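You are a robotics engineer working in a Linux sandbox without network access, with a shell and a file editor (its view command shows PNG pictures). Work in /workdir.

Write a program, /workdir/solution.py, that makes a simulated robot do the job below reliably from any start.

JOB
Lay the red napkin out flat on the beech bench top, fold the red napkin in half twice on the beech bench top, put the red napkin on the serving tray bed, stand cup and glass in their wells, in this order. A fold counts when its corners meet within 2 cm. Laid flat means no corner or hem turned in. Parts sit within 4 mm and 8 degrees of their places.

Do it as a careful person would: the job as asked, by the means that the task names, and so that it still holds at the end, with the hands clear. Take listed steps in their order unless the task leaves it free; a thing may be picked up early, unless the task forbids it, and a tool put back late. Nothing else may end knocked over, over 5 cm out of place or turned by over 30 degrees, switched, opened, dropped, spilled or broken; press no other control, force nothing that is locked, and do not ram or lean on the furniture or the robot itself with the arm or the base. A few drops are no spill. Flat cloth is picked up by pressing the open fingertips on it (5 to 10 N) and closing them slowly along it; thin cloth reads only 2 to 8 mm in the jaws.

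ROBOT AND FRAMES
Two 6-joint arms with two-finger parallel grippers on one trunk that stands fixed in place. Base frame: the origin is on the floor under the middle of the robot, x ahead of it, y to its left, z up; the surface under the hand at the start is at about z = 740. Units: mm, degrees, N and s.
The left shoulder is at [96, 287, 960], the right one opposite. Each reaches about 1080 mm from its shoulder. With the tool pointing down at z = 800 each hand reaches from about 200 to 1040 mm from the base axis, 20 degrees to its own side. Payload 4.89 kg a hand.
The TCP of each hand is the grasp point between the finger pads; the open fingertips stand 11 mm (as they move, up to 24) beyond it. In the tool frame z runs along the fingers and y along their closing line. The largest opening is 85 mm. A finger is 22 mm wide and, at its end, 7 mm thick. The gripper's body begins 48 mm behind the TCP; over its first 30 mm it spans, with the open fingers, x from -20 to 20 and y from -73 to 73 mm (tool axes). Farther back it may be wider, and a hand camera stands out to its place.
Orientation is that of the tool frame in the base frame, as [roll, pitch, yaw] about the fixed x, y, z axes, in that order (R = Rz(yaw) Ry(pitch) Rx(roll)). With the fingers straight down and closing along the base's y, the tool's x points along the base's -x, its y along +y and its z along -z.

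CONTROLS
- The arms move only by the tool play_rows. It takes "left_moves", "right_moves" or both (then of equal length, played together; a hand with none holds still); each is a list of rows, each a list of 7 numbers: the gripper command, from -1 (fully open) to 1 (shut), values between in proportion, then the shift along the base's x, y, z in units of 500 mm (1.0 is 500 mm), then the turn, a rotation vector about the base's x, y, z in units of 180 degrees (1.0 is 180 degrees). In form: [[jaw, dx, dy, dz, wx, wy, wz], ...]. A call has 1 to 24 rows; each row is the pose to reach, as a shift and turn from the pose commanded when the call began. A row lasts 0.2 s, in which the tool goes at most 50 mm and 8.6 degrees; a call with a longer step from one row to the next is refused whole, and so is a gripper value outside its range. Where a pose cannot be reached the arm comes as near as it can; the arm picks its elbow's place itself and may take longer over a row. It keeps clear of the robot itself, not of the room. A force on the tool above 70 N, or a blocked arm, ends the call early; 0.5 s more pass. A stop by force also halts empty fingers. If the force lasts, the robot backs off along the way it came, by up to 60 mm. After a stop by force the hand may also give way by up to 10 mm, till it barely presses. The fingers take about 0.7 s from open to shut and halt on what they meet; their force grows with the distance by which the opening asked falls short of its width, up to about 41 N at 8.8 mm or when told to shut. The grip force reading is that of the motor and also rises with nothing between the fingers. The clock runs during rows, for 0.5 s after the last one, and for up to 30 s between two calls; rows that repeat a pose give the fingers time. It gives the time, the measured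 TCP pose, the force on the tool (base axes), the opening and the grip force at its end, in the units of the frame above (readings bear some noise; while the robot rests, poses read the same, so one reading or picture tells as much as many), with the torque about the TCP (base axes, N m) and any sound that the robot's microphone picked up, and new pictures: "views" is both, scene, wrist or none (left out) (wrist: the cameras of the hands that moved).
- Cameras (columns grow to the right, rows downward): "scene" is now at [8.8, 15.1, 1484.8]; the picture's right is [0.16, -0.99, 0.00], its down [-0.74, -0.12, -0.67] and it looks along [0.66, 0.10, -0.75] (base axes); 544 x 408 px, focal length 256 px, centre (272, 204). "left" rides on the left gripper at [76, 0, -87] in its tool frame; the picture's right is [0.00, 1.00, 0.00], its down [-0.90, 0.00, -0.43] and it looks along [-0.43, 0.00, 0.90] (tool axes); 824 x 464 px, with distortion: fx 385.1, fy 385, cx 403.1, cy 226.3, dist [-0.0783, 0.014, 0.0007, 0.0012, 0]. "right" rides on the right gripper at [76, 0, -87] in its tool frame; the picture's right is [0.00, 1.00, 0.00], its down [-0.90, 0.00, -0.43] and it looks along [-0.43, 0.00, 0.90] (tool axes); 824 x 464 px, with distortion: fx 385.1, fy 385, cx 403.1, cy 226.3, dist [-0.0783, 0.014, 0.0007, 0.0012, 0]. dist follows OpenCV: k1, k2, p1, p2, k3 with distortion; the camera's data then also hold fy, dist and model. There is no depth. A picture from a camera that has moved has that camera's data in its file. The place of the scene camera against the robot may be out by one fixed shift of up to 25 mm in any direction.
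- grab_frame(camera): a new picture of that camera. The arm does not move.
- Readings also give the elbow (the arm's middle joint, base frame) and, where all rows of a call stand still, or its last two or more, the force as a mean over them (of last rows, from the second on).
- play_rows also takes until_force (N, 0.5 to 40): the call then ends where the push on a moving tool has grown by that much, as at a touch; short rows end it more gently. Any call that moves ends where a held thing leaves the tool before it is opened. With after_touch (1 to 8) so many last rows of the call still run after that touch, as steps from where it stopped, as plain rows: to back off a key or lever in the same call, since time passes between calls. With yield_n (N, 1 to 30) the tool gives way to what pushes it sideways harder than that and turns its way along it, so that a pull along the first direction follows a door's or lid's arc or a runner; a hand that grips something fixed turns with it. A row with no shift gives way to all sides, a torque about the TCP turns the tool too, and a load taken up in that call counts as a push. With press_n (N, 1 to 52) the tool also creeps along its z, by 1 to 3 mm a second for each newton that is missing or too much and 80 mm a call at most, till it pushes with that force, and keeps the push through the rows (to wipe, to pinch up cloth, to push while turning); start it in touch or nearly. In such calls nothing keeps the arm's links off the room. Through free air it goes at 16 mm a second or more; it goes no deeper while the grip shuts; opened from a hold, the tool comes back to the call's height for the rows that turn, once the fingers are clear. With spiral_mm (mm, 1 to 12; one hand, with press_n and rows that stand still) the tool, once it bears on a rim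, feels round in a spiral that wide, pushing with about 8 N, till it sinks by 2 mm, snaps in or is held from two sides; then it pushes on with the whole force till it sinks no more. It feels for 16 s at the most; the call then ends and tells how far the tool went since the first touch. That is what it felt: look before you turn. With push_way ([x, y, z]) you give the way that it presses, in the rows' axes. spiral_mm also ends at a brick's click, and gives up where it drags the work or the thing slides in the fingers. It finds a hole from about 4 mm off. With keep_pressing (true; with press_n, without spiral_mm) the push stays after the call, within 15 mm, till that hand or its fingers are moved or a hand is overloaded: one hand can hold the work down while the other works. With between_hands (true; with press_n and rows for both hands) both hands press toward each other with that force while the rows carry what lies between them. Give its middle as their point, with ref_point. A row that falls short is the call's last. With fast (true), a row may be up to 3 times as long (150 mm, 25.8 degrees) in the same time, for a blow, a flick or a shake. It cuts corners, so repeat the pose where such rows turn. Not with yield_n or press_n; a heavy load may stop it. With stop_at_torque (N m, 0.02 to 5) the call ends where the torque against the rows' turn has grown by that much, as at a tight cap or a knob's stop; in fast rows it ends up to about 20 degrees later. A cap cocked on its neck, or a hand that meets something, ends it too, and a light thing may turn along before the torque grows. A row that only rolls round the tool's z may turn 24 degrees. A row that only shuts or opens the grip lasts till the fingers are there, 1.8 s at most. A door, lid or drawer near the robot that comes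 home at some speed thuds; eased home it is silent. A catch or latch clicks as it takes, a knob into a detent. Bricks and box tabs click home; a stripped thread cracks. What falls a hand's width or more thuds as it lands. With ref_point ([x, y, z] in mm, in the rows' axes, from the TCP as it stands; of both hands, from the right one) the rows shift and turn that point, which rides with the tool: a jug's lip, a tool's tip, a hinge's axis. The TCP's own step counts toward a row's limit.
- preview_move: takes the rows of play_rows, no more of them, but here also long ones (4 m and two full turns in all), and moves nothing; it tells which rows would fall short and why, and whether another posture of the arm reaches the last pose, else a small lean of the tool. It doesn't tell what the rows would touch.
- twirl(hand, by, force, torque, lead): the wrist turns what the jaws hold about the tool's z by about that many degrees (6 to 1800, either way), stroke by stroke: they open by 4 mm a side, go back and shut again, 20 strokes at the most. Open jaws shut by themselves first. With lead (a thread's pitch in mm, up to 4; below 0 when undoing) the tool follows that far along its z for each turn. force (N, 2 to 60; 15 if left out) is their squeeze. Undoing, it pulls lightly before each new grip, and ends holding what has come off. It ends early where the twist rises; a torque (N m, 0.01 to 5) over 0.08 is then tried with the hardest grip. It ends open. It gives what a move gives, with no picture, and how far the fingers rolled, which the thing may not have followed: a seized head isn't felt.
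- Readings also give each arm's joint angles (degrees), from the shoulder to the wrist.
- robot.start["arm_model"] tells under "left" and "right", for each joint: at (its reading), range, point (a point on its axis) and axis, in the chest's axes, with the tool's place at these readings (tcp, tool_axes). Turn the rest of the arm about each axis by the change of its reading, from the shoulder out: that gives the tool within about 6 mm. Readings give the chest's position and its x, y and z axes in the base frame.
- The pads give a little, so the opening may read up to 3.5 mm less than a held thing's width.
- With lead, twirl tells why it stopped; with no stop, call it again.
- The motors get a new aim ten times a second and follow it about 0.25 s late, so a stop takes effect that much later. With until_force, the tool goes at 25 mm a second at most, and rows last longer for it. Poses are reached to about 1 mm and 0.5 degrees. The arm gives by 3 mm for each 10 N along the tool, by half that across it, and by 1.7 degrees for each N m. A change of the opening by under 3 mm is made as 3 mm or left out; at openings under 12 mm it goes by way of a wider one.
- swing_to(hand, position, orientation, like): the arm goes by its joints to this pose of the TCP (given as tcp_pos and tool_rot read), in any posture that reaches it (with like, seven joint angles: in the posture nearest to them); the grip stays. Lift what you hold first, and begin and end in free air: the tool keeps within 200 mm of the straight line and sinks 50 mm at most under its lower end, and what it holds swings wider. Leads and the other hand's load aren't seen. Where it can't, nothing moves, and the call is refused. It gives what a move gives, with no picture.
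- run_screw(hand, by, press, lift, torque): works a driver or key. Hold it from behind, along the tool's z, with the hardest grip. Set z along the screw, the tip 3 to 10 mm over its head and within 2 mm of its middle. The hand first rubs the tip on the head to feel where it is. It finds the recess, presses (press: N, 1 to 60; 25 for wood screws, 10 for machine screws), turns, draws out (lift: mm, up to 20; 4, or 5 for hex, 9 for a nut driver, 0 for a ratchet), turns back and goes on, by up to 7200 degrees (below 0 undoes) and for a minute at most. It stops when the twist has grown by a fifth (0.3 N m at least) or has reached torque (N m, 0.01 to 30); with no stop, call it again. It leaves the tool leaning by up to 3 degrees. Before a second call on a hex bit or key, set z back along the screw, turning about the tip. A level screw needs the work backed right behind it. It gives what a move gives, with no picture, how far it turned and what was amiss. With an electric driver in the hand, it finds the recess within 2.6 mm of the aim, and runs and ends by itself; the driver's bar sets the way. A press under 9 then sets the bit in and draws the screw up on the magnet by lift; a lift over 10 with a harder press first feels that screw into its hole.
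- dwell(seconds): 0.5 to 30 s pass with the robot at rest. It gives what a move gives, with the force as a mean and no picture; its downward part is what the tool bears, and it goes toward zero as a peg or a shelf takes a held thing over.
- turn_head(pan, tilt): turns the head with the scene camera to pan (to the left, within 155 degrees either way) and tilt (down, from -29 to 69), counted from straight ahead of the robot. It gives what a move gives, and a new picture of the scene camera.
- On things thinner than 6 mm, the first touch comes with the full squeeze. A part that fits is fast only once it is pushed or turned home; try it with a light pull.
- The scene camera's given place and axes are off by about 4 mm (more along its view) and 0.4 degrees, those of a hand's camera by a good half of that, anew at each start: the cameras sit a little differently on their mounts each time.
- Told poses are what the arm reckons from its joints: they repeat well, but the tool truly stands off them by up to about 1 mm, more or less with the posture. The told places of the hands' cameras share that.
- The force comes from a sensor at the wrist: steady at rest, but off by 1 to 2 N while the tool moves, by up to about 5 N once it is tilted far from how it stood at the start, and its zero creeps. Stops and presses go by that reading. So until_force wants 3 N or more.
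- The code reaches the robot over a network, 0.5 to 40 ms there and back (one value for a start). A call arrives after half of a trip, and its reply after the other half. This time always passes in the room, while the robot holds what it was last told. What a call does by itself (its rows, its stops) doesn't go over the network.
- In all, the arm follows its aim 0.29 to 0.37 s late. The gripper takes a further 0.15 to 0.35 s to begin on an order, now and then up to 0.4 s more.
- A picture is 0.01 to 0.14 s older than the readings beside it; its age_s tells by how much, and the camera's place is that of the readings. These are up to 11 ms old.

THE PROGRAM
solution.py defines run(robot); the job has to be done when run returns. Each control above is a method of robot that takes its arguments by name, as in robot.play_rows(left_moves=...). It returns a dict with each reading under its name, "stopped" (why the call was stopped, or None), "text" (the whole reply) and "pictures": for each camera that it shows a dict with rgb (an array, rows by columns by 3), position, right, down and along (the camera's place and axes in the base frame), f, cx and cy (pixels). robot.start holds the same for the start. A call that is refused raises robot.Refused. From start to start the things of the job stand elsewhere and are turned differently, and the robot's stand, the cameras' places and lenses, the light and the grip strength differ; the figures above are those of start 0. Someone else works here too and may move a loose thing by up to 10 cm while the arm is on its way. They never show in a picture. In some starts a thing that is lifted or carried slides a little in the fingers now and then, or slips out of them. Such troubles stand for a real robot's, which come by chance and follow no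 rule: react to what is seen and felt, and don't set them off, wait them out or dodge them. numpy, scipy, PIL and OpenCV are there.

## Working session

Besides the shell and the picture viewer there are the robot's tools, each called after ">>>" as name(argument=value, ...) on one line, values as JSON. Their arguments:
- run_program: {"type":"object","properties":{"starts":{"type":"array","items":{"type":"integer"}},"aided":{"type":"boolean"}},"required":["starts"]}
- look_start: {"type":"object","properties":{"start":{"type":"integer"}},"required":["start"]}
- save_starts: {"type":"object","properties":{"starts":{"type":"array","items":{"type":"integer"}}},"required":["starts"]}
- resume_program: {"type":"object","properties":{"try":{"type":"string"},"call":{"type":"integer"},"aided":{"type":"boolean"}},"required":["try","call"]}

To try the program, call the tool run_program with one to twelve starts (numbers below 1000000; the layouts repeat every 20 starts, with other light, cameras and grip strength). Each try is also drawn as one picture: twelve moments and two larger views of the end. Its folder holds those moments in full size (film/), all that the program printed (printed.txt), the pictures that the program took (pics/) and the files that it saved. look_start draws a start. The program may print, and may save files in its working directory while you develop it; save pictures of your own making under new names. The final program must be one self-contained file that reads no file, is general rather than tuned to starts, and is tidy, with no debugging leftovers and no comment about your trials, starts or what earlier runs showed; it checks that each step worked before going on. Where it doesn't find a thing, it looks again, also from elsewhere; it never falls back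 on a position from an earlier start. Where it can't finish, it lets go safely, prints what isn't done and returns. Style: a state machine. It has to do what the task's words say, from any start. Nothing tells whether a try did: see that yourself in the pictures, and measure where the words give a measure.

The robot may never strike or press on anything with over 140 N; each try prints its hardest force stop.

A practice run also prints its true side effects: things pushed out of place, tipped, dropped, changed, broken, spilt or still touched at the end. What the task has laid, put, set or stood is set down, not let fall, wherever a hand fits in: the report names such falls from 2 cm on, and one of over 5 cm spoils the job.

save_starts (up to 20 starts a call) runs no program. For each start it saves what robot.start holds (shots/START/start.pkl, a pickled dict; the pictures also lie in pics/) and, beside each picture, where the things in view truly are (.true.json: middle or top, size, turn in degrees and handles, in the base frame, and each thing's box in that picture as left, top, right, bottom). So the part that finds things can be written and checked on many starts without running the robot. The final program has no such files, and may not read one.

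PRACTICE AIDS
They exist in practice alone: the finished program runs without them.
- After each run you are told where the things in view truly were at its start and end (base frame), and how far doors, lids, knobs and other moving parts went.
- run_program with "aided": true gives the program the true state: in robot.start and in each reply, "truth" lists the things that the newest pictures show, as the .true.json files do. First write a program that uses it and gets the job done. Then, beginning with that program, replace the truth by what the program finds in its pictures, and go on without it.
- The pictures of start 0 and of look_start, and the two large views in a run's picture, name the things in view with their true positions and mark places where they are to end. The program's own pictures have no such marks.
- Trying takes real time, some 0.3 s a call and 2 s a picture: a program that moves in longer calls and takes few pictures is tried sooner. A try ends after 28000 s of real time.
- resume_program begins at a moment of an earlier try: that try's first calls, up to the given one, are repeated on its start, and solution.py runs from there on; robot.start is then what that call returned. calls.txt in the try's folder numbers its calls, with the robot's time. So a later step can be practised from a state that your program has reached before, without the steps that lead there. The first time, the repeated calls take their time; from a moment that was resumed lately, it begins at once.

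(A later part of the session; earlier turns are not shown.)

```bash
cd /workdir; cat src/b_vision.py
```

```text
# ------------------------------------------------------------------ pictures and maps

# Mixtures of the logarithms of red, green and blue; all but the first ignore the light's strength.
GREY, TAN, WARM, ORANGE, RED = np.float32([[0.3, 0.4, 0.3], [1, -1, 0], [1, 0, -1], [0, 1, -1], [1, -2, 1]])


class Grid:
    """A level raster over the bench; rows run along x and columns along y."""

    def __init__(self, low, high, cell):
        self.low, self.cell = np.asarray(low, float), cell
        self.shape = tuple(np.ceil((np.asarray(high) - self.low) / cell).astype(int))

    @classmethod
    def around(cls, xy, half, cell):
        return cls(np.asarray(xy[:2]) - half, np.asarray(xy[:2]) + half, cell)

    def xy(self, index):
        return self.low + np.asarray(index, float) * self.cell

    def points(self):
        return self.xy(np.moveaxis(np.indices(self.shape), 0, -1))

    def sample(self, image, xy, outside=0.0):
        index = np.moveaxis((np.asarray(xy) - self.low) / self.cell, -1, 0)
        return ndimage.map_coordinates(image, index.reshape(2, -1), np.float32, order=1,
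                                       cval=outside).reshape(index.shape[1:])

    def blur(self, image, mm):
        return cv2.GaussianBlur(image.astype(np.float32), (0, 0), mm / self.cell)

    def spread(self, image, mask, mm):
        """The local mean of the image over the mask, carried on to where the mask is not."""
        shrink = max(1.0, mm / self.cell / 3)
        small = [cv2.resize(np.float32(part), None, fx=1 / shrink, fy=1 / shrink, interpolation=cv2.INTER_AREA)
                 for part in (image * mask, mask)]
        total, share = [ndimage.gaussian_filter(part, mm / self.cell / shrink) + 1e-3 * part.mean()
                        for part in small]
        return cv2.resize(total / (share + 1e-12), self.shape[::-1])

    def peak(self, image):
        return self.xy(np.unravel_index(np.argmax(image), self.shape))

    def morph(self, mask, operation, mm):
        size = 2 * max(1, round(mm / self.cell)) + 1
        disc = cv2.getStructuringElement(cv2.MORPH_ELLIPSE, (size, size))
        return cv2.morphologyEx(mask.astype(np.uint8), operation, disc) > 0

    def depth(self, mask, border=True):
        """How far each cell of the mask lies from what is not in it."""
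        padded = np.pad(mask, 1, constant_values=not border).astype(np.uint8)
        return cv2.distanceTransform(padded, cv2.DIST_L2, 5)[1:-1, 1:-1] * self.cell

    def outline(self, mask):
        contours = cv2.findContours(mask.astype(np.uint8), cv2.RETR_EXTERNAL, cv2.CHAIN_APPROX_NONE)[0]
        return self.xy(max(contours, key=cv2.contourArea)[:, 0, ::-1])

    def area(self, mask):
        return float(mask.sum() * self.cell ** 2)


class Picture:
    """A hand camera's picture, with the parts that show the robot itself marked as hidden."""

    def __init__(self, data, mounting=np.zeros(4)):
        self.rgb = np.asarray(data["rgb"], np.float32)
        self.axes = np.array([data["right"], data["down"], data["along"]], float)
        self.origin = data["position"] + mounting[:2] @ self.axes[:2]
        self.axes = cv2.Rodrigues(np.array([mounting[3], -mounting[2], 0.0]))[0] @ self.axes
        self.focus = np.array([data["f"], data.get("fy", data["f"])])
        self.centre = np.array([data["cx"], data["cy"]], float)
        self.lens = data.get("dist", [0.0] * 5)
        self.clear = np.ones(self.rgb.shape[:2], np.uint8)

    def project(self, points):
        seen = (points - self.origin) @ self.axes.T
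        x, y = np.moveaxis(np.clip(seen[..., :2] / np.maximum(seen[..., 2:], 1.0), -1.6, 1.6), -1, 0)
        k1, k2, p1, p2, k3 = self.lens
        r2 = x * x + y * y
        gain = 1 + r2 * (k1 + r2 * (k2 + r2 * k3))
        bent = np.stack([x * gain + 2 * p1 * x * y + p2 * (r2 + 2 * x * x),
                         y * gain + p1 * (r2 + 2 * y * y) + 2 * p2 * x * y], -1)
        return bent * self.focus + self.centre

    def hide_fingers(self, gap):
        height, width = self.clear.shape
        inner, top = 1.75 * gap - 14, 258 + 0.2 * gap
        for side in (-1, 1):
            shape = [(inner, top), (inner + 65, top), (inner + 140, top + 75), (inner + 340, height),
                     (inner, height)]
            cv2.fillPoly(self.clear, [np.int32([(self.centre[0] + side * u, v) for u, v in shape])], 0)

    def hide_arm(self, arm):
        for centre, radius in zip(*arm.spheres()):
            distance = (centre - self.origin) @ self.axes[2]
            if distance > 0.6 * norm(centre - self.origin):
                size = self.focus[0] * (radius + 12) * norm(centre - self.origin) / distance ** 2
                cv2.circle(self.clear, tuple(self.project(centre).astype(int).tolist()), int(size), 0, -1)

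    def on_plane(self, xy, height):
        """The colours at these points of a level plane, and a weight that is 0 where they are unseen."""
        points = np.dstack([xy, np.full(xy.shape[:2], BENCH_Z + height)])
        pixels = self.project(points).astype(np.float32)
        colours = cv2.remap(self.rgb, pixels, None, cv2.INTER_LINEAR, borderMode=cv2.BORDER_REPLICATE)
        room = cv2.distanceTransform(np.pad(self.clear, 1), cv2.DIST_L2, 3)[1:-1, 1:-1]
        room = np.clip(cv2.remap(room, pixels, None, cv2.INTER_LINEAR) - 2, 0, 30) / 30
        return colours, room * (300 / np.linalg.norm(points - self.origin, axis=-1)) ** 3


class Map:
    """Pictures laid onto one level plane, as logarithms of their colours."""

    def __init__(self, pictures, grid, height):
        views = [picture.on_plane(grid.points(), height) for picture in pictures]
        self.views = [(np.log(colours + 6), weight ** 3) for colours, weight in views if weight.any()]
        self.total = sum((weight for _, weight in self.views), np.zeros(grid.shape))
        self.grid, self.seen = grid, self.total > 0

    def blend(self, feature):
        """A feature, worked out for each picture alone and averaged in favour of the nearest."""
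        parts = (feature(logs, weight > 0) * weight for logs, weight in self.views)
        return sum(parts, np.zeros(self.grid.shape)) / np.where(self.seen, self.total, 1.0)

    def mix(self, amounts):
        return self.blend(lambda logs, seen: logs @ amounts)

    def contrast(self, mm):
        """Brightness against that of the surroundings."""
        return self.blend(lambda logs, seen: logs @ GREY - self.grid.spread(logs @ GREY, seen, mm))

    def dark_lines(self):
        size = 2 * round(4 / self.grid.cell) + 1
        return self.blend(lambda logs, seen: ndimage.black_tophat(logs @ GREY, size))


# ------------------------------------------------------------------ bench, tray, cup and glass

class Bench:
    """The bench top: the rectangle ahead of the robot over which the tan colour lasts."""

    def __init__(self, pictures):
        grid = Grid((160, -760), (1320, 1100), 4.0)
        view = Map(pictures, grid, 0.0)
        xs, ys = grid.points()[:, 0, 0], grid.points()[0, :, 1]
        tan = view.mix(TAN) * (view.mix(RED) < 0.25)

        def ends(places, band, inside):
            middle = np.searchsorted(places, inside)
            for way in (-1, 1):
                part = band[middle::way]
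                drop = np.argmax(np.r_[np.median(part[:-5] - part[5:], axis=1) > 0.07, True])
                yield places[middle] + way * grid.cell * (drop + 3.5)

        near, far = ends(xs, (tan + 0.25 * view.mix(GREY))[:, (ys > -280) & (ys < 680)], 740)
        right, left = ends(ys, tan[(xs > near + 20) & (xs < near + 600)].T, 100)
        self.low, self.high = np.array([near, right]), np.array([far, left])
        if np.any(self.high - self.low < (500, 900)):
            raise Setback("the bench top was not made out")

    def depth(self, xy):
        return np.minimum(xy - self.low, self.high - xy).min(-1)

    def grid(self, cell):
        return Grid(self.low, self.high, cell)


class Tray:
    """The serving tray; its first axis points from the bed to the wells."""
    HALF, HEIGHT, FLOOR, BED = np.array([165.0, 125.0]), 14.0, 6.0, (-42.0, 0.0)
    LABELS = ((84.0, 58.0), (84.0, -58.0))

    def __init__(self, centre, yaw):
        self.centre, self.yaw = np.array(centre, float), yaw
        self.axes = np.array([heading(yaw), heading(yaw + 90)])

    def at(self, local):
        return self.centre + np.asarray(local) @ self.axes

    def distance(self, xy):
        beyond = np.abs((xy - self.centre) @ self.axes.T) - self.HALF
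        return np.linalg.norm(np.maximum(beyond, 0), axis=-1) + np.minimum(beyond.max(-1), 0)

    @classmethod
    def find(cls, pictures, bench):
        """Fits a rectangle that is darker inside along all its border, with lettering at one end."""
        grid = bench.grid(4.0)
        view = Map(pictures, grid, cls.HEIGHT)
        slopes = np.float32([view.blend(lambda logs, seen: np.gradient(logs @ GREY, axis=k)) for k in (0, 1)])
        slopes /= np.hypot(np.hypot(*slopes), 0.1)
        lettering = grid.blur(np.clip(view.contrast(5), 0, 0.4), 8)
        stencil, guesses = Grid.around((0, 0), 222, 4.0).points() + 2, []
        for yaw in range(0, 180, 2):
            distance = cls((0, 0), yaw).distance(stencil)
            border = np.exp(-(distance / 5) ** 2)
            score = sum(cv2.filter2D(slope, -1, np.float32(normal * border / border.sum() / grid.cell),
                                     borderType=cv2.BORDER_CONSTANT)
                        for slope, normal in zip(slopes, np.gradient(distance)))
            for tray in (cls(grid.peak(score), yaw), cls(grid.peak(score), yaw + 180)):
                guesses.append((score.max() + 2 * grid.sample(lettering, tray.at(cls.LABELS)).min(), tray))
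        score, tray = max(guesses, key=lambda guess: guess[0])
        log('  tray score', round(score, 2), max(g[0] for g in guesses if abs(wrap(g[1].yaw - tray.yaw)) > 20).round(2))  #dev
        if score < 0.3:
            raise Setback("the tray was not found")
        return tray


def trace_circle(grid, image, radius, near, within, gain=None, strict=True):
    """The centre of the circle along which the image, or the given function of its outward slope,
    is greatest; None if too little of it is round."""
    rays = heading(np.arange(0, 360, 5.0)).T
    radii = radius + np.arange(-4, 4.1, 0.25)

    def response(centres, radii):
        points = centres[..., None, None, :] + rays[:, None] * radii[:, None]
        if gain is None:
            return grid.sample(image, points)
        outward = rays[:, None] * 0.75
        return gain(grid.sample(image, points + outward) - grid.sample(image, points - outward))

    centres = Grid.around(near, within, 1.0).points().reshape(-1, 2)
    scores = np.sqrt(np.maximum(response(centres, np.array([radius])), 0)).mean((1, 2))
    centre = centres[np.argmax(scores)]
    found = radii[np.argmax(response(centre, radii), axis=1)]
    terms = np.c_[rays, np.ones(len(rays))]
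    fit = optimize.least_squares(lambda q: terms @ q - found, [0, 0, radius], loss="cauchy", f_scale=0.4)
    log('  circle', radius, fit.x.round(2), 'round', np.mean(np.abs(fit.fun) < 0.9).round(2))  #dev
    if np.mean(np.abs(fit.fun) < 0.9) > (0.55 if strict else 0.35) and abs(fit.x[2] - radius) < (2 if strict else 4):
        return centre + fit.x[:2]
    return None


class Vessel:
    """The cup or the glass: its rim, its well in the tray and where it was seen last."""

    def __init__(self, name, radius, height, well, well_radius):
        self.name, self.radius, self.height = name, radius, height
        self.well, self.well_radius = well, well_radius
        self.xy, self.handle, self.floor, self.served = None, None, 0.0, False

    def trace_well(self, picture, near):
        grid = Grid.around(near, 65, 0.5)
        grey = grid.blur(Map([picture], grid, Tray.HEIGHT).mix(GREY), 0.5)
        return trace_circle(grid, grey, self.well_radius, near, 28, lambda slope: slope)


class Cup(Vessel):
    def __init__(self):
        super().__init__("cup", 28.0, 55.0, (119.0, 58.0), 19.2)

    def search(self, pictures, grid, allowed):
        orange = grid.blur(np.minimum(Map(pictures, grid, 0.8 * self.height).mix(ORANGE), 1.0), 16)
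        orange = (orange - np.median(orange)) * allowed
        return grid.peak(orange) if orange.max() > 0.15 else None

    def trace(self, picture, near, strict=True):
        grid = Grid.around(near, 80, 0.5)
        view = Map([picture], grid, self.floor + self.height)
        tints = [grid.blur(view.mix(amounts), 0.5) for amounts in (TAN, ORANGE)]
        orange = np.minimum(np.hypot(*[tint - np.median(tint[view.seen]) for tint in tints]), 0.35)
        centre = trace_circle(grid, orange, self.radius, near, 27, lambda slope: -slope, strict)
        if strict and centre is not None:
            angles = np.arange(0, 360, 3.0)
            spokes = centre + heading(angles).T[:, None] * np.arange(32, 44)[:, None]
            self.handle = angles[np.argmax(grid.sample(orange, spokes).mean(1))]
        return centre


class Glass(Vessel):
    def __init__(self):
        super().__init__("glass", 24.3, 76.0, (119.0, -58.0), 23.5)

    def search(self, pictures, grid, allowed):
        """A dark ring that is dark in each of its eighths."""
        lines = grid.blur(np.minimum(Map(pictures, grid, self.height).dark_lines(), 0.5), 1.5)
        stencil = Grid.around((0, 0), 20.5 * grid.cell, grid.cell).points() + grid.cell / 2
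        ring = np.abs(np.linalg.norm(stencil, axis=-1) - self.radius) < 1.5
        eighth = np.floor(np.arctan2(stencil[..., 1], stencil[..., 0]) * 4 / np.pi) % 8
        arcs = [np.float32(ring & (eighth == k)) for k in range(8)]
        score = np.sort([cv2.filter2D(lines, -1, arc / arc.sum()) for arc in arcs], axis=0)[1] * allowed
        log('  glass score', score.max().round(3), (score * (np.linalg.norm(grid.points() - grid.peak(score), axis=-1) > 60)).max().round(3))  #dev
        return grid.peak(score) if score.max() > 0.07 else None

    def trace(self, picture, near, strict=True):
        grid = Grid.around(near, 65, 0.5)
        lines = grid.blur(Map([picture], grid, self.floor + self.height).dark_lines(), 0.7)
        return trace_circle(grid, lines, self.radius, near, 27, strict=strict)


# ------------------------------------------------------------------ the napkin

class Cloth:
    """The napkin's outline: what is red, with the white stripes that adjoin it."""

    def __init__(self, pictures, bench, grid, height=2.0):
        self.grid = grid
        view = Map(pictures, grid, height)
        self.on_bench = bench.depth(grid.points()) > 3
        self.seen = view.seen & self.on_bench
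        self.red = view.mix(RED) > 0.45
        mask = grid.morph(view.blend(self.likeness) > 0.5, cv2.MORPH_CLOSE, 2) & self.seen
        mask = grid.morph(ndimage.binary_fill_holes(mask), cv2.MORPH_OPEN, 1)
        labels, count = ndimage.label(mask)
        reds = ndimage.sum(self.red, labels, range(1, count + 1))
        if not count or reds.max() * grid.cell ** 2 < 1500:
            raise Setback("the napkin is not in view")
        self.mask = labels == 1 + np.argmax(reds)
        self.area, self.outline = grid.area(self.mask), grid.outline(self.mask)
        self.centre = grid.points()[self.mask].mean(0)

    def likeness(self, logs, seen):
        """0 on the ground and 1 on the cloth."""
        grid, seen = self.grid, seen & self.on_bench
        red = grid.morph((logs @ RED > 0.45) & seen, cv2.MORPH_OPEN, 3)
        if not red.any():
            return np.zeros(grid.shape)
        away = grid.depth(~red, border=False)
        ground = seen & (away > 18)
        ground &= ~grid.morph(logs @ ORANGE > np.median(logs[ground] @ ORANGE) + 0.25, cv2.MORPH_DILATE, 5)
        base = grid.spread(logs @ RED, ground, 25)
        reddish = (logs @ RED - base) / np.maximum(grid.spread(logs @ RED, red, 15) - base, 0.5)
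        pale = (grid.spread(logs @ WARM, ground, 25) - logs @ WARM) / 0.36
        bright = (logs[..., 2] - grid.spread(logs[..., 2], red, 15)) / 0.8
        on_dark = grid.spread(logs[..., 1], ground, 25) < grid.spread(logs[..., 1], red, 15) + 0.35
        white = np.where(on_dark, bright - 0.15, np.minimum(pale, bright))
        return (np.clip(1.25 * reddish - 0.125, 0, 1) + np.clip(1.25 * white - 0.125, 0, 1)) * (away < 20)

    def unseen_edge(self):
        """The points of the outline beyond which the napkin may go on out of view."""
        blind = self.grid.morph(self.on_bench & ~self.seen, cv2.MORPH_DILATE, 5)
        return self.outline[self.grid.sample(np.float32(blind), self.outline, outside=1.0) > 0.5]

    def share_near(self, xy, radius):
        return self.grid.sample(self.grid.blur(self.mask, radius / 2), xy)

    def outward(self, xy, radius=40.0):
        """The direction in which the cloth ends at this point of its outline."""
        points = self.grid.points()[self.mask]
        return unit(xy - points[np.linalg.norm(points - xy, axis=1) < radius].mean(0))

    def tips(self):
        """The outline's points, sharpest first."""
        tips = []
        for point in self.outline[np.argsort(self.share_near(self.outline, 30))]:
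            if all(norm(point - tip) > 50 for tip in tips):
                tips.append(point)
        return tips

    def beside(self, tip, distance):
        """The two points of the outline that lie this far to either side of a tip."""
        ring = np.roll(self.outline, -np.argmin(np.linalg.norm(self.outline - tip, axis=1)), axis=0)
        far = np.flatnonzero(np.linalg.norm(ring - tip, axis=1) > distance)
        return [ring[far[0]], ring[far[-1]]] if len(far) else []

    def has_moved_in(self, picture):
        """Whether this picture's red matches the napkin's clearly better some way off than in place."""
        view = Map([picture], self.grid, 2.0)
        seen = view.seen & self.on_bench
        now = np.float32(np.where(view.mix(RED) > 0.45, 1, -1) * seen)
        reach = int(110 / self.grid.cell)
        before = np.pad(np.float32(np.where(self.red & self.mask, 1, -1)), reach, constant_values=-1)
        agreement = cv2.matchTemplate(before, now, cv2.TM_CCORR) * self.grid.cell ** 2 / 2
        near = int(6 / self.grid.cell)
        in_place = agreement[reach - near:reach + near + 1, reach - near:reach + near + 1].max()
        log('  gain', round(agreement.max() - in_place), 'wrong', round(self.grid.area(seen) / 2 - in_place))  #dev
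        return agreement.max() - in_place > 1500


class Quad:
    """An outline taken as four sides; side k runs anticlockwise from corner k to the next."""

    def __init__(self, cloth):
        outline = cloth.outline
        if cv2.contourArea(np.float32(outline), oriented=True) < 0:
            outline = outline[::-1]
        yaw = cv2.minAreaRect(np.float32(outline))[2]
        ends = [np.argmax(outline @ heading(yaw + 45 + 90 * k)) for k in range(4)]
        self.tips = outline[ends]
        self.edges = [outline[(a + np.arange((b - a) % len(outline) + 1)) % len(outline)]
                      for a, b in zip(ends, np.roll(ends, -1))]
        self.corners = np.array([self.meeting(k) for k in range(4)])
        self.bluntness = cdist(self.corners, outline).min(1)
        self.sides = np.linalg.norm(np.roll(self.corners, -1, 0) - self.corners, axis=1)
        self.diagonals = np.linalg.norm(self.corners[:2] - self.corners[2:], axis=1)
        middles = [edge[len(edge) // 7:len(edge) - len(edge) // 7] for edge in self.edges]
        self.dents = np.array([((edge - self.corners[k]) @ left_of(self.along(k))).max()
                               for k, edge in enumerate(middles)])
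        self.area, self.centre = cloth.area, self.corners.mean(0)

    def meeting(self, k):
        """Where the sides would meet if they ran on straight to this corner."""
        normals, offsets = [], []
        for edge in (self.edges[k - 1], self.edges[k]):
            distance = np.linalg.norm(edge - self.tips[k], axis=1)
            points = edge[(distance > 12) & (distance < 70)]
            if len(points) < 10:
                return self.tips[k]
            line = cv2.fitLine(np.float32(points), cv2.DIST_FAIR, 0, 0.01, 0.01).ravel()
            normals.append(left_of(line[:2]))
            offsets.append(normals[-1] @ line[2:])
        return np.linalg.solve(normals, offsets) if abs(np.linalg.det(normals)) > 0.4 else self.tips[k]

    def corner(self, k):
        return self.corners[k % 4]

    def along(self, k):
        return unit(self.corner(k + 1) - self.corner(k))

    def on_side(self, k, share=0.5):
        """The outline's point across from this share of the way along a side."""
        aim = self.corner(k) + share * (self.corner(k + 1) - self.corner(k))
        edge, inward = self.edges[k % 4] - aim, left_of(self.along(k))
        near = np.argsort(np.abs(edge @ self.along(k)))[:15]
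        return aim + inward * np.median(edge[near] @ inward)
```

```bash
cd /workdir; cat src/c_plan.py
```

```text
# ------------------------------------------------------------------ planning

class Layout:
    """What stands where on the bench."""

    def __init__(self, bench, tray, vessels):
        self.bench, self.tray, self.vessels = bench, tray, vessels

    def room(self, xy, bare=True):
        """How far the points keep from the bench's edges, the vessels and, if bare, the tray."""
        rooms = [self.bench.depth(xy)]
        rooms += [np.linalg.norm(xy - v.xy, axis=-1) - 110 for v in self.vessels]
        return np.min(rooms + [self.tray.distance(xy)] * bare, axis=0)

    def level(self, xy):
        return Tray.HEIGHT if self.tray.distance(np.asarray(xy[:2])) < 25 else 0.0

    def workplace(self):
        """The middle of the free square, big enough for the open napkin, that suits both hands best."""
        centres = self.bench.grid(10.0).points()
        square = Grid.around((0, 0), 210, 35).points().reshape(-1, 2) + 17.5
        cover = centres[:, :, None] + square * (NAPKIN / 385)
        room = np.minimum(self.bench.depth(cover), self.tray.distance(cover) - 20).min(-1)
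        cost = np.linalg.norm(centres - (600, 0), axis=-1) + 20 * np.maximum(25 - room, 0)
        return centres[np.unravel_index(np.argmin(cost), cost.shape)]


class Lay:
    """A way to lay hanging cloth down: the hands sink while they draw it forward.

    path holds (distance forward, height, backward tilt of the fingers), from the hanging pose on;
    the trailing edge comes to lie at the distance tail. A neat lay needs bare bench throughout
    and keeps the grips as they are; a rough one needs it only under the trailing edge."""

    def __init__(self, path, tail, width, neat, lift=((0, 100),)):
        self.path, self.tail, self.width, self.neat, self.lift = path, tail, width, neat, lift
        self.half = (path[-1][0] - tail) / 2

    def room(self, layout, centre, forward, span):
        lengthwise, crosswise = np.mgrid[-1:1:9j, -1:1:9j].reshape(2, -1, 1)
        half_width = np.where(lengthwise > 0.5, max(self.width, span), self.width) / 2
        points = centre + lengthwise * (self.half + 12) * forward + crosswise * half_width * left_of(forward)
        bare = points if self.neat else points[lengthwise[:, 0] < -0.4]
        return min(layout.room(points, bare=False).min(), layout.room(bare).min())

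    def laying(self, grips, centre, forward, turn):
        """For each hand the poses from the hanging one to the last."""
        ways = {}
        for h, p in grips.items():
            origin = centre - (self.half + self.tail) * forward + turned(p[:2] - middle_of(grips), turn)
            ways[h] = [within_reach(h, pose(origin + s * forward, z, p[3] + turn, -tilt * forward))
                       for s, z, tilt in self.path]
            if not self.neat:
                for q in ways[h]:
                    q[3] = np.clip(q[3], *Arm(h, q).azimuth + np.array([-150, 150]))
        return ways

    def lifting(self, grips, hanging, forward, turn):
        """The poses that raise the cloth and carry it, with the hands' distance kept, to where it hangs."""
        count = 1 + int(abs(turn) / 15) * (len(grips) - 1)
        ways = {}
        for h, p in grips.items():
            ways[h] = [within_reach(h, at_height(shifted(p, s * turned(forward, -turn)), z)) for s, z in self.lift]
            first, last = ways[h][-1], hanging[h]
            arm_first, arm_last = p[:2] - middle_of(grips), last[:2] - middle_of(hanging)
            for t in np.arange(1, count + 1) / count:
                bow = turned((1 - t) * arm_first + t * turned(arm_last, -turn), t * turn)
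                bow -= (1 - t) * arm_first + t * arm_last
                ways[h].append(within_reach(h, shifted(first + t * (last - first), bow)))
        return ways

    def plan(self, layout, grips, start, forwards, preferred, check=None):
        """The best free place and direction, or None. forwards are the directions in which the cloth
        may be laid as it is held now, and preferred those that are liked for it in the end."""
        options, workplace = [], layout.workplace()
        span = np.ptp([p[:2] for p in grips.values()], axis=0)
        for angle in np.arange(-180, 180, 15.0):
            forward = heading(angle)
            turn = min((wrap(angle - now) for now in forwards), key=abs) if forwards else 0.0
            for offset in Grid.around((15, 15), 135, 30).points().reshape(-1, 2):
                room = self.room(layout, workplace + offset, forward, norm(span))
                if room > 5:
                    cost = (min(abs(wrap(angle - liked)) for liked in preferred) / 30 + norm(offset) / 100
                            + abs(turn) / 120 + max(25 - room, 0) / 25)
                    options.append([cost, workplace + offset, forward, turn])
        options = sorted(options, key=lambda option: option[0])[:250]
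        for option in options:
            option.append(self.laying(grips, *option[1:]))
            swings = [norm(p[4:] + tilt * option[2]) for way in option[4].values()
                      for p, (_, _, tilt) in zip(way, self.path)]
            option[0] += max(swings) / (8 if self.neat else 20)
        for _, centre, forward, turn, laying in sorted(options, key=lambda option: option[0]):
            ends = {h: way[-1] for h, way in laying.items()}
            if not all(Arm(h, way[k]).is_possible() for h, way in laying.items() for k in (0, -1)):
                continue
            if check and not check(centre, forward, ends):
                continue
            lifting = self.lifting(grips, {h: way[0] for h, way in laying.items()}, forward, turn)
            if Hands.is_free(start, {h: lifting[h] + laying[h] for h in grips}, step=70.0):
                return LayPlan(lifting, laying, centre, forward)
        return None


LayPlan = collections.namedtuple("LayPlan", "lifting laying centre forward")

FROM_ONE_POINT = Lay(((0, 505, 0), (450, 70, 0), (490, 30, 0)), tail=25, width=120, neat=False)
FROM_A_SLANT = Lay(((0, 365, 0), (330, 45, 0), (365, 25, 0)), tail=60, width=150, neat=False)
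FROM_TWO_CORNERS = Lay(((0, 375, 0), (25, 335, 0), (335, 30, 0), (375, 10, 0)), tail=35, width=350, neat=False)
FROM_A_HEM = Lay(((0, 365, 0), (25, 328, 0), (333, 30, 0), (368, 6, 0)), tail=35, width=355, neat=True)
FIRST_FOLD = Lay(((0, 215, 0), (30, 190, 0), (100, 140, 10), (205, 28, 20), (230, 10, 20)),
                 tail=55, width=355, neat=True, lift=((0, 100), (0, 215)))
SECOND_FOLD = Lay(((0, 205, 15), (30, 190, 15), (130, 135, 15), (240, 28, 25), (265, 10, 25)),
                  tail=80, width=190, neat=True, lift=((0, 100), (50, 205)))


def grip_at(hand, xy, yaw, prefer=None):
    """A pose with both fingertips on the bench, leaning along the jaws if the reach needs it; or None."""
    for swing in (0, 8, -8, 16, -16, 24, -24):
        p = nearest_yaw(hand, pose(xy, 0, yaw, swing * heading(yaw)), prefer=prefer)
        if all(Arm(hand, at_height(p, z)).is_possible() for z in (0, HOVER)) and Arm(hand, p).spare_reach() > 5:
            return p
    return None


def pairs_of_grips(a, b):
    """The ways in which the hands can stand at these two points, their jaws closing across the line between."""
    options = []
    for left, right in ((a, b), (b, a)):
        inward = bearing(right - left)
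        for turns in itertools.product((0, 180), repeat=2):
            grips = {"left": grip_at("left", left, inward + turns[0]),
                     "right": grip_at("right", right, inward + 180 + turns[1])}
            if all(p is not None for p in grips.values()) and clearance(*grips.values()) > Hands.ROOM + 3:
                cost = (sum(norm(p[4:]) for p in grips.values()) / 8 + sum(turns) / 400
                        + (right[1] - left[1]) / 300 + max(60 - clearance(*grips.values()), 0) / 60)
                options.append((cost, grips))
    return [grips for _, grips in sorted(options, key=lambda option: option[0])]


def way_between(a, b, allowed):
    """The shortest way from a to b, straight or with one bend, all of whose points are allowed; or None."""
    bends = np.vstack([(a + b) / 2, Grid((280, -500), (1000, 900), 25).points().reshape(-1, 2)])
    shares = np.linspace(0, 1, 30)[:, None, None]
    legs = np.concatenate([a + shares * (bends - a), bends + shares * (b - bends)])
    lengths = np.linalg.norm(bends - a, axis=1) + np.linalg.norm(bends - b, axis=1)
    lengths[~allowed(legs).all(0)] = np.inf
    return legs[:, np.argmin(lengths)] if np.isfinite(lengths.min()) else None


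def tow_ways(layout, grip, centre):
    """Ways for the fingers that draw the folded napkin by one corner onto the tray's bed, best first.
    The napkin follows like a trailer, so each is a curve that ends along one of the bed's diagonals."""
    reach, facing = norm(grip - centre), unit(grip - centre)
    t = np.linspace(0, 1, 40)[:, None]
    weights = np.hstack([(1 - t) ** 3, 3 * t * (1 - t) ** 2, 3 * t * t * (1 - t), t ** 3])
    options = []
    for angle, first, last in itertools.product((45, 135, 225, 315), (80, 160, 300), (150, 250, 400, 550)):
        arriving, behind = heading(layout.tray.yaw + angle), 0.25 * reach
        a, b = centre - behind * facing, layout.tray.at(Tray.BED) - (behind + 40) * arriving
        track = np.vstack([weights @ [a, a + first * facing, b - last * arriving, b],
                           b + np.outer([20, 40], arriving)])
        steps = np.gradient(track, axis=0)
        lengths = np.linalg.norm(steps, axis=1)
        angles = np.unwrap(np.arctan2(steps[:, 1], steps[:, 0]))
        angles[0] += np.radians(wrap(bearing(facing) - np.degrees(angles[0])))
        ahead = np.c_[np.cos(angles), np.sin(angles)]
        fingers = track + (behind + reach) * ahead
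        sharpest = np.max(np.abs(np.gradient(angles)) / lengths)
        room = min(layout.room(track + behind * ahead, bare=False).min() - 70,
                   layout.room(fingers, bare=False).min())
        if room > 0 and sharpest < 1 / 25:
            options.append((lengths.sum() + 30000 * sharpest, fingers, np.degrees(angles - angles[0])))
    return [option[1:] for option in sorted(options, key=lambda option: option[0])]
```

```bash
cd /workdir; cat src/d_skills.py src/dev.py
```

```text
# ------------------------------------------------------------------ skills

class Worker:
    """What the robot can do with its eyes and hands; each skill checks its result or raises a Setback."""

    def __init__(self, robot):
        self.hands = Hands(robot)
        self.cup, self.glass = Cup(), Glass()
        self.layout = self.napkin_xy = None
        self.laid_toward, self.doubted = np.zeros(2), False

    # --- looking

    def view(self, xy, height, hands=HANDS[::-1]):
        """A picture of xy from this height, taken by the free hand that gets most easily straight over it."""
        poses, options = self.hands.poses(), []
        stances = [(0, 0, 12), (0, 0, 0), (0, 0, 24), (12, 0, 0), (24, 0, -12), (36, 0, -24),
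                   (0, 20, 12), (0, -20, 12), (12, 30, 0), (12, -30, 0)]
        for h in (h for h in hands if not self.hands.holding[h]):
            for yaw, (ahead, aside, back) in itertools.product(np.arange(-180, 180, 30), stances):
                over = xy - height * turned(np.tan(np.radians([ahead, aside])), yaw)
                p = nearest_yaw(h, looking_down(over, height, yaw, back), prefer=poses[h][3])
                if Arm(h, p).is_possible() and (not self.hands.holding[other(h)] or room_beside(h, p, poses) > 25):
                    cost = (norm(p[:3] - poses[h][:3]) + 5 * abs(p[3] - poses[h][3]) + 400 * hands.index(h)
                            + 20 * abs(back + ahead - 12) + 50 * np.hypot(ahead, aside))
                    options.append((cost, h, p))
        for _, h, p in sorted(options, key=lambda option: option[0])[:40]:
            if self.hands.route({h: p}) is not None:
                self.hands.travel({h: p})
                return self.hands.picture(h)
        raise Setback("no place to look from")

    def see_napkin(self, around=None, height=430.0, cell=1.5):
        """The napkin's whole outline, from as many pictures as that takes."""
        aim = centre = self.napkin_xy if around is None else around
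        pictures = []
        for _ in range(4):
            pictures.append(self.view(aim, height))
            cloth = Cloth(pictures, self.layout.bench, Grid.around(centre, 380, 3.0))
            centre, unseen = cloth.centre, cloth.unseen_edge()
            if len(unseen) < 3:
                self.napkin_xy = centre
                low, high = cloth.outline.min(0) - 60, cloth.outline.max(0) + 60
                return Cloth(pictures, self.layout.bench, Grid(low, high, cell))
            aim = unseen[np.argmin(cdist(unseen, unseen).sum(1))]
            aim = aim + 40 * unit(aim - centre)
        raise Setback("the napkin's outline was not seen all round")

    def see_tail(self, plan, lay):
        """The trailing part of the cloth that was just laid."""
        aim = plan.centre - (lay.half - 70) * plan.forward
        picture = self.view(aim, 430.0)
        return Cloth([picture], self.layout.bench, Grid.around(aim, 330, 2.0))

    def locate(self, vessel, hands=HANDS[::-1]):
        xy = vessel.trace(self.view(vessel.xy, vessel.floor + vessel.height + 200, hands), vessel.xy)
        if xy is None:
            vessel.xy = None
            raise Setback(f"the {vessel.name} is not where it was")
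        vessel.xy = xy

    def locate_tray(self):
        """Looks down into the empty wells and brings the tray's place up to date."""
        tray, vessels = self.layout.tray, [v for v in self.layout.vessels if v.floor == 0]
        local = np.array([v.well for v in vessels])
        picture = self.view(tray.at(local.mean(0)), 250.0, ["left"])
        found = [v.trace_well(picture, tray.at(v.well)) for v in vessels]
        if any(xy is None for xy in found) or abs(norm(found[0] - found[-1]) - norm(local[0] - local[-1])) > 4:
            raise Setback("the tray is not where it was")
        yaw = bearing(found[0] - found[1]) - bearing(local[0] - local[1]) if len(found) > 1 else tray.yaw
        self.layout.tray = Tray(np.mean(found, axis=0) - turned(local.mean(0), yaw), yaw)
        log('tray', self.layout.tray.centre, round(yaw, 1), found)  #dev

    def calibrate(self, hand, xy, level, trace):
        """Finds how the camera sits on its mount, from a circle seen from opposite sides at two heights."""
        heights = (level + 190, level + 340)
        for yaw in Arm(hand, pose(xy, 0, 0)).azimuth + np.array([-90, -70, -110, -50, -130]):
            poses = [looking_down(xy, z, yaw + turn) for z, turn in zip(heights + heights[::-1], (0, 0, 180, 180))]
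            if all(Arm(hand, p).is_possible() for p in poses):
                break
        terms, found = [], []
        for p in poses:
            self.hands.travel({hand: p})
            self.hands.call("dwell", seconds=0.5)
            picture = self.hands.picture(hand)
            centre = trace(picture, xy)
            if centre is None:
                raise Setback("a round mark was lost from view")
            across, distance = picture.axes[:2, :2].T, picture.origin[2] - BENCH_Z - level
            terms.append(np.c_[np.eye(2), -across, -across * distance])
            found.append(centre)
        solution, *_ = np.linalg.lstsq(np.vstack(terms), np.hstack(found), rcond=None)
        misfit = np.abs(np.vstack(terms) @ solution - np.hstack(found)).max()
        log('calibrated', hand, solution[:4], solution[4:] * 57.3, 'misfit', round(misfit, 2))  #dev
        if misfit > 1.5:
            raise Setback("a round mark moved while it was measured")
        self.hands.mounting[hand] = self.hands.mounting[hand] + solution[2:]
        return solution[:2]

    # --- cup and glass

    def vessel_grips(self, hand, vessel):
        """Upright grips round the rim, clear of the handle and of the other vessel, best first."""
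        neighbour = self.cup if vessel is self.glass else self.glass
        apart, options = neighbour.xy - vessel.xy, []
        for yaw in np.arange(-180, 180, 15.0):
            p = nearest_yaw(hand, pose(vessel.xy, vessel.floor + vessel.height - 28, yaw))
            off_handle = 0 if vessel.handle is None else abs(wrap(yaw - vessel.handle, 180))
            fingers = np.outer([-60, 60], heading(yaw + 90))
            room = np.linalg.norm(fingers - apart, axis=1).min()
            arms = [Arm(hand, at_height(p, z)) for z in (height_of(p), Hands.TRAVEL_HEIGHT)]
            if off_handle < 45 and room > 55 and arms[1].spare_reach() > 4 and all(a.is_possible() for a in arms):
                cost = off_handle / 30 + max(110 - room, 0) / 20 + abs(p[3] - Arm(hand, p).azimuth) / 90
                options.append((cost, p))
        return [p for _, p in sorted(options, key=lambda option: option[0])]

    def carry_way(self, hand, vessel, goal, napkin):
        """Points from the vessel to the goal that keep on the bench, clear of the other vessel and,
        unless it lies on the tray and there is no way round, of the napkin."""
        neighbour = self.cup if vessel is self.glass else self.glass
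        off_cloth = napkin.grid.depth(~napkin.mask, border=False)

        def rooms(xy):
            reach = np.linalg.norm(xy - Arm.base_of(hand)[:2], axis=-1)
            return np.array([np.minimum(self.layout.bench.depth(xy) - 45, Arm.walls[1] - 195 - xy[..., 1]),
                             reach - 300, 880 - reach,
                             np.linalg.norm(xy - neighbour.xy, axis=-1) - 115,
                             napkin.grid.sample(off_cloth, xy, outside=999) - 65])

        least = np.minimum(rooms(np.array([vessel.xy, goal])).min(1) - 3, 0)
        for count in (5, 4)[:1 + int(self.layout.tray.distance(napkin.centre) < 0)]:
            way = way_between(vessel.xy, goal, lambda xy: (rooms(xy) >= least[:, None, None])[:count].all(0))
            if way is not None and np.linalg.norm(np.diff(way, axis=0), axis=1).sum() < norm(goal - vessel.xy) + 300:
                return way
        return None

    def parking_way(self, hand, vessel, napkin):
        """A way for the left hand to a free spot off the workplace, or for the right hand to hand it over."""
        layout, workplace = self.layout, self.layout.workplace()
        neighbour = self.cup if vessel is self.glass else self.glass
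        spots = layout.bench.grid(30.0).points().reshape(-1, 2)
        free = ((layout.bench.depth(spots) > 50) & (spots[:, 1] < Arm.walls[1] - 195) & (layout.tray.distance(spots) > 70)
                & (np.linalg.norm(spots - neighbour.xy, axis=1) > 135) & (cdist(spots, napkin.outline).min(1) > 90))
        for h in {hand, "left"}:
            free &= np.abs(np.linalg.norm(spots - Arm.base_of(h)[:2], axis=1) - 575) < 225
        cost = np.linalg.norm(spots - vessel.xy, axis=1)
        if hand == "left":
            bed, well = layout.tray.at(Tray.BED), layout.tray.at(vessel.well)
            to_well = np.linspace(spots, well, 12)
            cost = (np.linalg.norm(spots - well, axis=1)
                    + 2 * np.maximum(190 - np.linalg.norm(to_well - bed, axis=-1), 0).max(0)
                    + 3 * np.maximum(300 - cdist(spots, np.linspace(workplace, bed, 12)).min(1), 0)
                    + 4 * np.maximum(500 - np.linalg.norm(spots - workplace, axis=1), 0)
                    + 4 * np.maximum(workplace[1] + 380 - spots[:, 1], 0))
        if norm(vessel.xy - Arm.base_of(hand)[:2]) > 850 or not self.vessel_grips(hand, vessel):
            return None
        ways = (self.carry_way(hand, vessel, spot, napkin) for spot in spots[free][np.argsort(cost[free])[:12]])
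        return next((way for way in ways if way is not None), None)

    def move_vessel(self, hand, vessel, way, floor):
        """Carries the vessel, just clear of what is under it, and sets it down on the floor at the way's end."""
        hands, goal = self.hands, way[-1]
        grip = next((p for p in self.vessel_grips(hand, vessel)
                     if hands.route({hand: shifted(p, up=55)}) is not None), None)
        if grip is None:
            raise Setback(f"no grip on the {vessel.name}")
        hands.travel({hand: shifted(grip, up=55)})
        seen = vessel.trace(hands.picture(hand), vessel.xy, strict=False)
        if seen is None or norm(seen - vessel.xy) > 8:
            raise Setback(f"the {vessel.name} has moved")
        if hands.move({hand: [grip]}, step=5.0, until_force=8):
            raise Setback(f"the fingers met the {vessel.name} too early")
        hands.grip([hand], [2 * vessel.radius + 10] * 2 + [2 * vessel.radius - 7] * 4)
        show(hands, 'gripped ' + vessel.name)  #dev
        if abs(hands.gap(hand) - 2 * vessel.radius) > 5.5:
            raise Setback(f"the {vessel.name} was not gripped")
        hands.holding[hand] = vessel
        standing = height_of(grip) - vessel.floor
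        tray = self.layout.tray
        ground = Tray.HEIGHT * (tray.distance(way) < 75) + 14 * (np.linalg.norm(way - tray.at(Tray.BED), axis=1) < 150)
        heights = standing + 10 + ndimage.maximum_filter1d(ground, 3)
        swing = Arm(hand, pose(goal, 0, 0)).azimuth - Arm(hand, grip).azimuth
        swing = np.clip(grip[3], *grip[3] + swing + np.array([-25, 25])) - grip[3]
        poses = [pose(xy, z, grip[3] + swing * t) for xy, z, t in zip(way, heights, np.linspace(0, 1, len(way)))]
        stride = max(1, int(24 / np.linalg.norm(np.diff(way, axis=0), axis=1).max()))
        hands.move({hand: poses[:-1:stride] + poses[-1:]}, step=25.0)
        vessel.xy = goal
        self.set_down(hand, at_height(poses[-1], standing + floor), feel=floor > 0)
        vessel.floor = floor

    def set_down(self, hand, goal, feel=False):
        """Lowers a held vessel until it bears; if that is too early, it feels for the well."""
        hands, vessel = self.hands, self.hands.holding[hand]
        carrying = hands.force(hand)[2]
        for _ in range(4):
            touched = hands.move({hand: [shifted(goal, up=-4)]}, step=2.5, until_force=4)
            show(hands, f'touched {touched} {hands.pose(hand)[2] - goal[2]:.1f} carrying {carrying}')  #dev
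            if not touched or hands.pose(hand)[2] < goal[2] + 1 or hands.force(hand)[2] > carrying + 2.5:
                break
        if feel and hands.pose(hand)[2] > goal[2] + 3:
            hands.grip([hand], [hands.jaw[hand]] * 3, press_n=6, spiral_mm=4)
            show(hands, f'spiralled {hands.pose(hand)[2] - goal[2]:.1f}')  #dev
        hands.holding[hand] = None
        hands.grip([hand], [2 * vessel.radius + 8] * 2 + [OPEN - 5] * 2)
        hands.move({hand: [shifted(hands.pose(hand), up=55)]}, step=20.0)

    # --- cloth

    def pinch(self, grips, opening, force=8.0, expected=None):
        """Presses the open fingertips on the cloth and closes them along it."""
        hands = self.hands
        hands.travel({h: at_height(p, HOVER) for h, p in grips.items()}, gap=opening)
        self.confirm(list(grips)[-1], expected)
        hands.move({h: [at_height(p, 5 + self.layout.level(p))] for h, p in grips.items()}, step=25.0)
        hands.grip(list(grips), [opening] * 5 + list(np.arange(opening - 15, 11, -15)) + [0] * 5, press_n=force)
        show(hands, 'pinched')  #dev
        for h in grips:
            hands.holding[h] = "napkin"
        self.check_cloth_held()

    def confirm(self, hand, expected):
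        """Makes sure, just before touching it, that the napkin still lies as it was seen."""
        self.doubted = expected is not None and not self.doubted and expected.has_moved_in(self.hands.picture(hand))
        if self.doubted:
            raise Setback("the napkin has moved")

    def check_cloth_held(self):
        for h in HANDS:
            if self.hands.holding[h] == "napkin" and self.hands.gap(h) < 0.7:
                self.hands.holding[h] = None
                raise Setback(f"the {h} hand has no cloth")

    def edge_grips(self, hand, xy, closing, poses, room=Hands.ROOM):
        """The grips that close along this direction at xy and keep clear of a hand that holds the cloth."""
        grips = [grip_at(hand, xy, bearing(closing) + turn) for turn in (90, -90)]
        grips = [p for p in grips if p is not None and (other(hand) not in poses or all(
            room_beside(hand, at_height(p, z), poses) > room for z in (0, Hands.TRAVEL_HEIGHT)))]
        return sorted(grips, key=lambda p: abs(p[3] - Arm(hand, p).azimuth) + 5 * norm(p[4:]))

    def pick(self, hand, places, opening):
        """Pinches the cloth at the first of these places, each with its closing direction, that the hand gets to."""
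        holders = {h: p for h, p in self.hands.poses().items() if self.hands.holding[h]}
        for (xy, closing), twist in itertools.product(places, (0, 20, -20)):
            for grip in self.edge_grips(hand, xy, turned(closing, twist), holders):
                if self.hands.route({hand: at_height(grip, HOVER)}) is not None:
                    return self.pinch({hand: grip}, opening)
        raise Setback("no edge of the napkin is within reach")

    def pick_tip_of(self, hand, cloth, tips):
        """Pinches a ridge that runs into a tip: a crease across a corner would keep it turned in."""
        places = []
        for tip in tips:
            hems = [unit(xy - tip) for xy in cloth.beside(tip, 45)]
            if V.get('pick') == 'hem' and abs(hems[0] @ hems[1]) < 0.4:  #dev
                a, b = sorted(hems, key=lambda u: -u @ (self.hands.pose(other(hand))[:2] - tip))  #dev
                places.append((tip + 16 * a + 12 * b, left_of(a)))  #dev
            places.append((tip - 18 * cloth.outward(tip), left_of(cloth.outward(tip))))
        self.pick(hand, places, 38)

    def sweep(self, corner, outward):
        """Brushes outward over a corner, just clear of flat cloth, so that what stands up is laid down."""
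        for h in sorted(HANDS, key=lambda h: norm(corner - Arm.base_of(h)[:2])):
            for grip in self.edge_grips(h, corner + 12 * outward, outward, {}):
                last = at_height(grip, 4 + 0.2 * norm(grip[4:]))
                first = shifted(last, -62 * outward)
                if self.hands.route({h: at_height(first, HOVER)}) is not None:
                    self.hands.travel({h: at_height(first, HOVER)}, gap=0.0)
                    self.hands.move({h: [first]}, step=25.0)
                    self.hands.move({h: [last, at_height(last, 30)]}, step=10.0)
                    return

    def lay(self, plan, taut=None, pause=1.0):
        """Lifts the held cloth till it hangs, draws it out to the width taut and lays it down."""
        hands, laying = self.hands, plan.laying
        hands.move(plan.lifting, step=35.0)
        hands.call("dwell", seconds=pause)
        self.check_cloth_held()
        truth(hands, 'hang')  #dev
        if taut:
            before = hands.poses()
            apart = before["left"][:2] - before["right"][:2]
            spread = unit(apart) * np.clip(taut - norm(apart), 0, 70) / 2
            if norm(spread) > 1:
                hands.move({h: [within_reach(h, shifted(before[h], SIDE[h] * spread))] for h in HANDS},
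                           step=3.0, until_force=3.5)
                show(hands, f'stretched from {norm(apart):.0f} to {norm(hands.pose("left")[:2] - hands.pose("right")[:2]):.0f}')  #dev
                laying = {h: [within_reach(h, shifted(p, hands.pose(h)[:2] - before[h][:2])) for p in way]
                          for h, way in laying.items()}
        hands.move({h: [at_height(p, height_of(p) + self.layout.level(p) * (height_of(p) < 20)) for p in way[1:]]
                    for h, way in laying.items()}, step=25.0)
        self.check_cloth_held()
        self.napkin_xy, self.laid_toward = plan.centre, plan.forward

    def release(self, names, opening=34.0):
        """Opens the fingers and draws them back along themselves."""
        hands = self.hands
        for h in names:
            hands.holding[h] = None
        poses = {h: hands.pose(h) for h in names}
        hands.move({h: [shifted(p, up=6)] * 3 for h, p in poses.items()}, gap=opening)
        hands.move({h: [within_reach(h, p - np.r_[90 * tool_axes(p)[:, 2], 0, 0, 0])] for h, p in poses.items()})

    def plan_pair(self, lay, ends, preferred, forward=None, check=None):
        """Grips at one of these pairs of points, and a lay that can follow from them."""
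        for a, b in ends:
            for grips in pairs_of_grips(a, b)[:4]:
                if self.hands.route({h: at_height(p, HOVER) for h, p in grips.items()}) is None:
                    continue
                forwards = [bearing(a - b) + 90, bearing(a - b) - 90] if forward is None else [forward]
                plan = lay.plan(self.layout, grips, grips, forwards, preferred, check)
                if plan:
                    return grips, plan
        return None, None

    def lay_held(self, lay, picker=None, taut=None):
        """Lays the cloth down roughly, from the points at which it is held, so that the picker gets at its tail."""
        grips = {h: p for h, p in self.hands.poses().items() if self.hands.holding[h]}
        if len(grips) == 1:
            self.hands.travel({other(*grips): Hands.REST[other(*grips)]})
        poses = self.hands.poses()
        line = bearing(poses["left"][:2] - poses["right"][:2])

        def tail_is_free(centre, forward, ends):
            tails = centre - lay.half * forward + np.outer([-50, 50], left_of(forward))
            return all(self.edge_grips(picker, tail, left_of(forward), ends, 30) for tail in tails)

        for check in [tail_is_free] * bool(picker) + [None]:
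            plan = lay.plan(self.layout, grips, poses, [line + 90, line - 90] * (len(grips) - 1),
                            [-20 * SIDE.get(picker, 0)], check)
            if plan:
                log('lay', plan.centre, round(bearing(plan.forward)), check is not None)  #dev
                self.lay(plan, taut)
                truth(self.hands, 'laid')  #dev
                return plan
        raise Setback("no room to lay the napkin down")

    def let_go(self):
        """Sets down whatever is held and lifts the open hands clear."""
        hands = self.hands
        for step in [self.put_vessel_down, self.put_cloth_down] * 3:
            with contextlib.suppress(Setback):
                step()
        hands.holding = {h: None for h in HANDS}
        hands.grip(HANDS, [max(70.0, *hands.jaw.values())] * 3)
        low = {h: p for h, p in hands.poses().items() if height_of(p) < Hands.TRAVEL_HEIGHT - 10}
        if low:
            hands.move({h: [within_reach(h, at_height(p, Hands.TRAVEL_HEIGHT))] for h, p in low.items()}, step=30.0)

    def put_vessel_down(self):
        for h, held in self.hands.holding.items():
            if isinstance(held, Vessel):
                held.xy = None
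                self.set_down(h, at_height(self.hands.pose(h), held.height - 28))

    def put_cloth_down(self):
        hands = self.hands
        poses = {h: p for h, p in hands.poses().items() if hands.holding[h] == "napkin" and height_of(p) > 45}
        for share in (1.0, 0.5, 0.0)[:3 * bool(poses)]:
            inward = share * (self.layout.workplace() - middle_of(poses))
            ways = {h: [within_reach(h, at_height(shifted(p, inward), 25))] for h, p in poses.items()}
            if hands.is_free(hands.poses(), ways):
                return hands.move(ways, step=30.0)
import os, json, time
V={}
def log(*a):
    with open('log.txt','a') as f, np.printoptions(precision=1,suppress=True,linewidth=200): print(*a,file=f)
def variant():
    d='/workdir/dev/q'
    for f in sorted(os.listdir(d)):
        if f.endswith('.todo'):
            try: os.rename(f'{d}/{f}',f'{d}/{f}.done')
            except OSError: continue
            v=json.load(open(f'{d}/{f}.done')); log('variant',v); return v
    return {}
def thing(H,name='red napkin'):
    tr=H.reading.get('truth')
    if tr is None: return None
    if isinstance(tr,dict): tr=tr['things']
    for t in tr:
        if t['name']==name: return t
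def show(H,tag):
    L=H.reading
    log(tag,'t',L['time_s'],*[f"| {h[0]} {H.pose(h).round(1).tolist()} F{L[h+'_force']} gap {L[h+'_finger_gap']} ff {L[h+'_finger_force']}" for h in HANDS])
def truth(H,tag,fresh=True):
    if 'truth' not in H.reading: return
    if fresh: H.call('grab_frame',camera='scene')
    n=thing(H)
    if not n: log('T',tag,None); return
    oc=np.array(n['own_corners']); D=cdist(oc,oc)
    log('T',tag,'t',H.reading['time_s'],oc.astype(int).tolist(),'open',n['lies_open'],'top',n['top_z'],'pairs',np.sort(D[np.triu_indices(4,1)])[[0,1,5]].round(1))
    return oc
```

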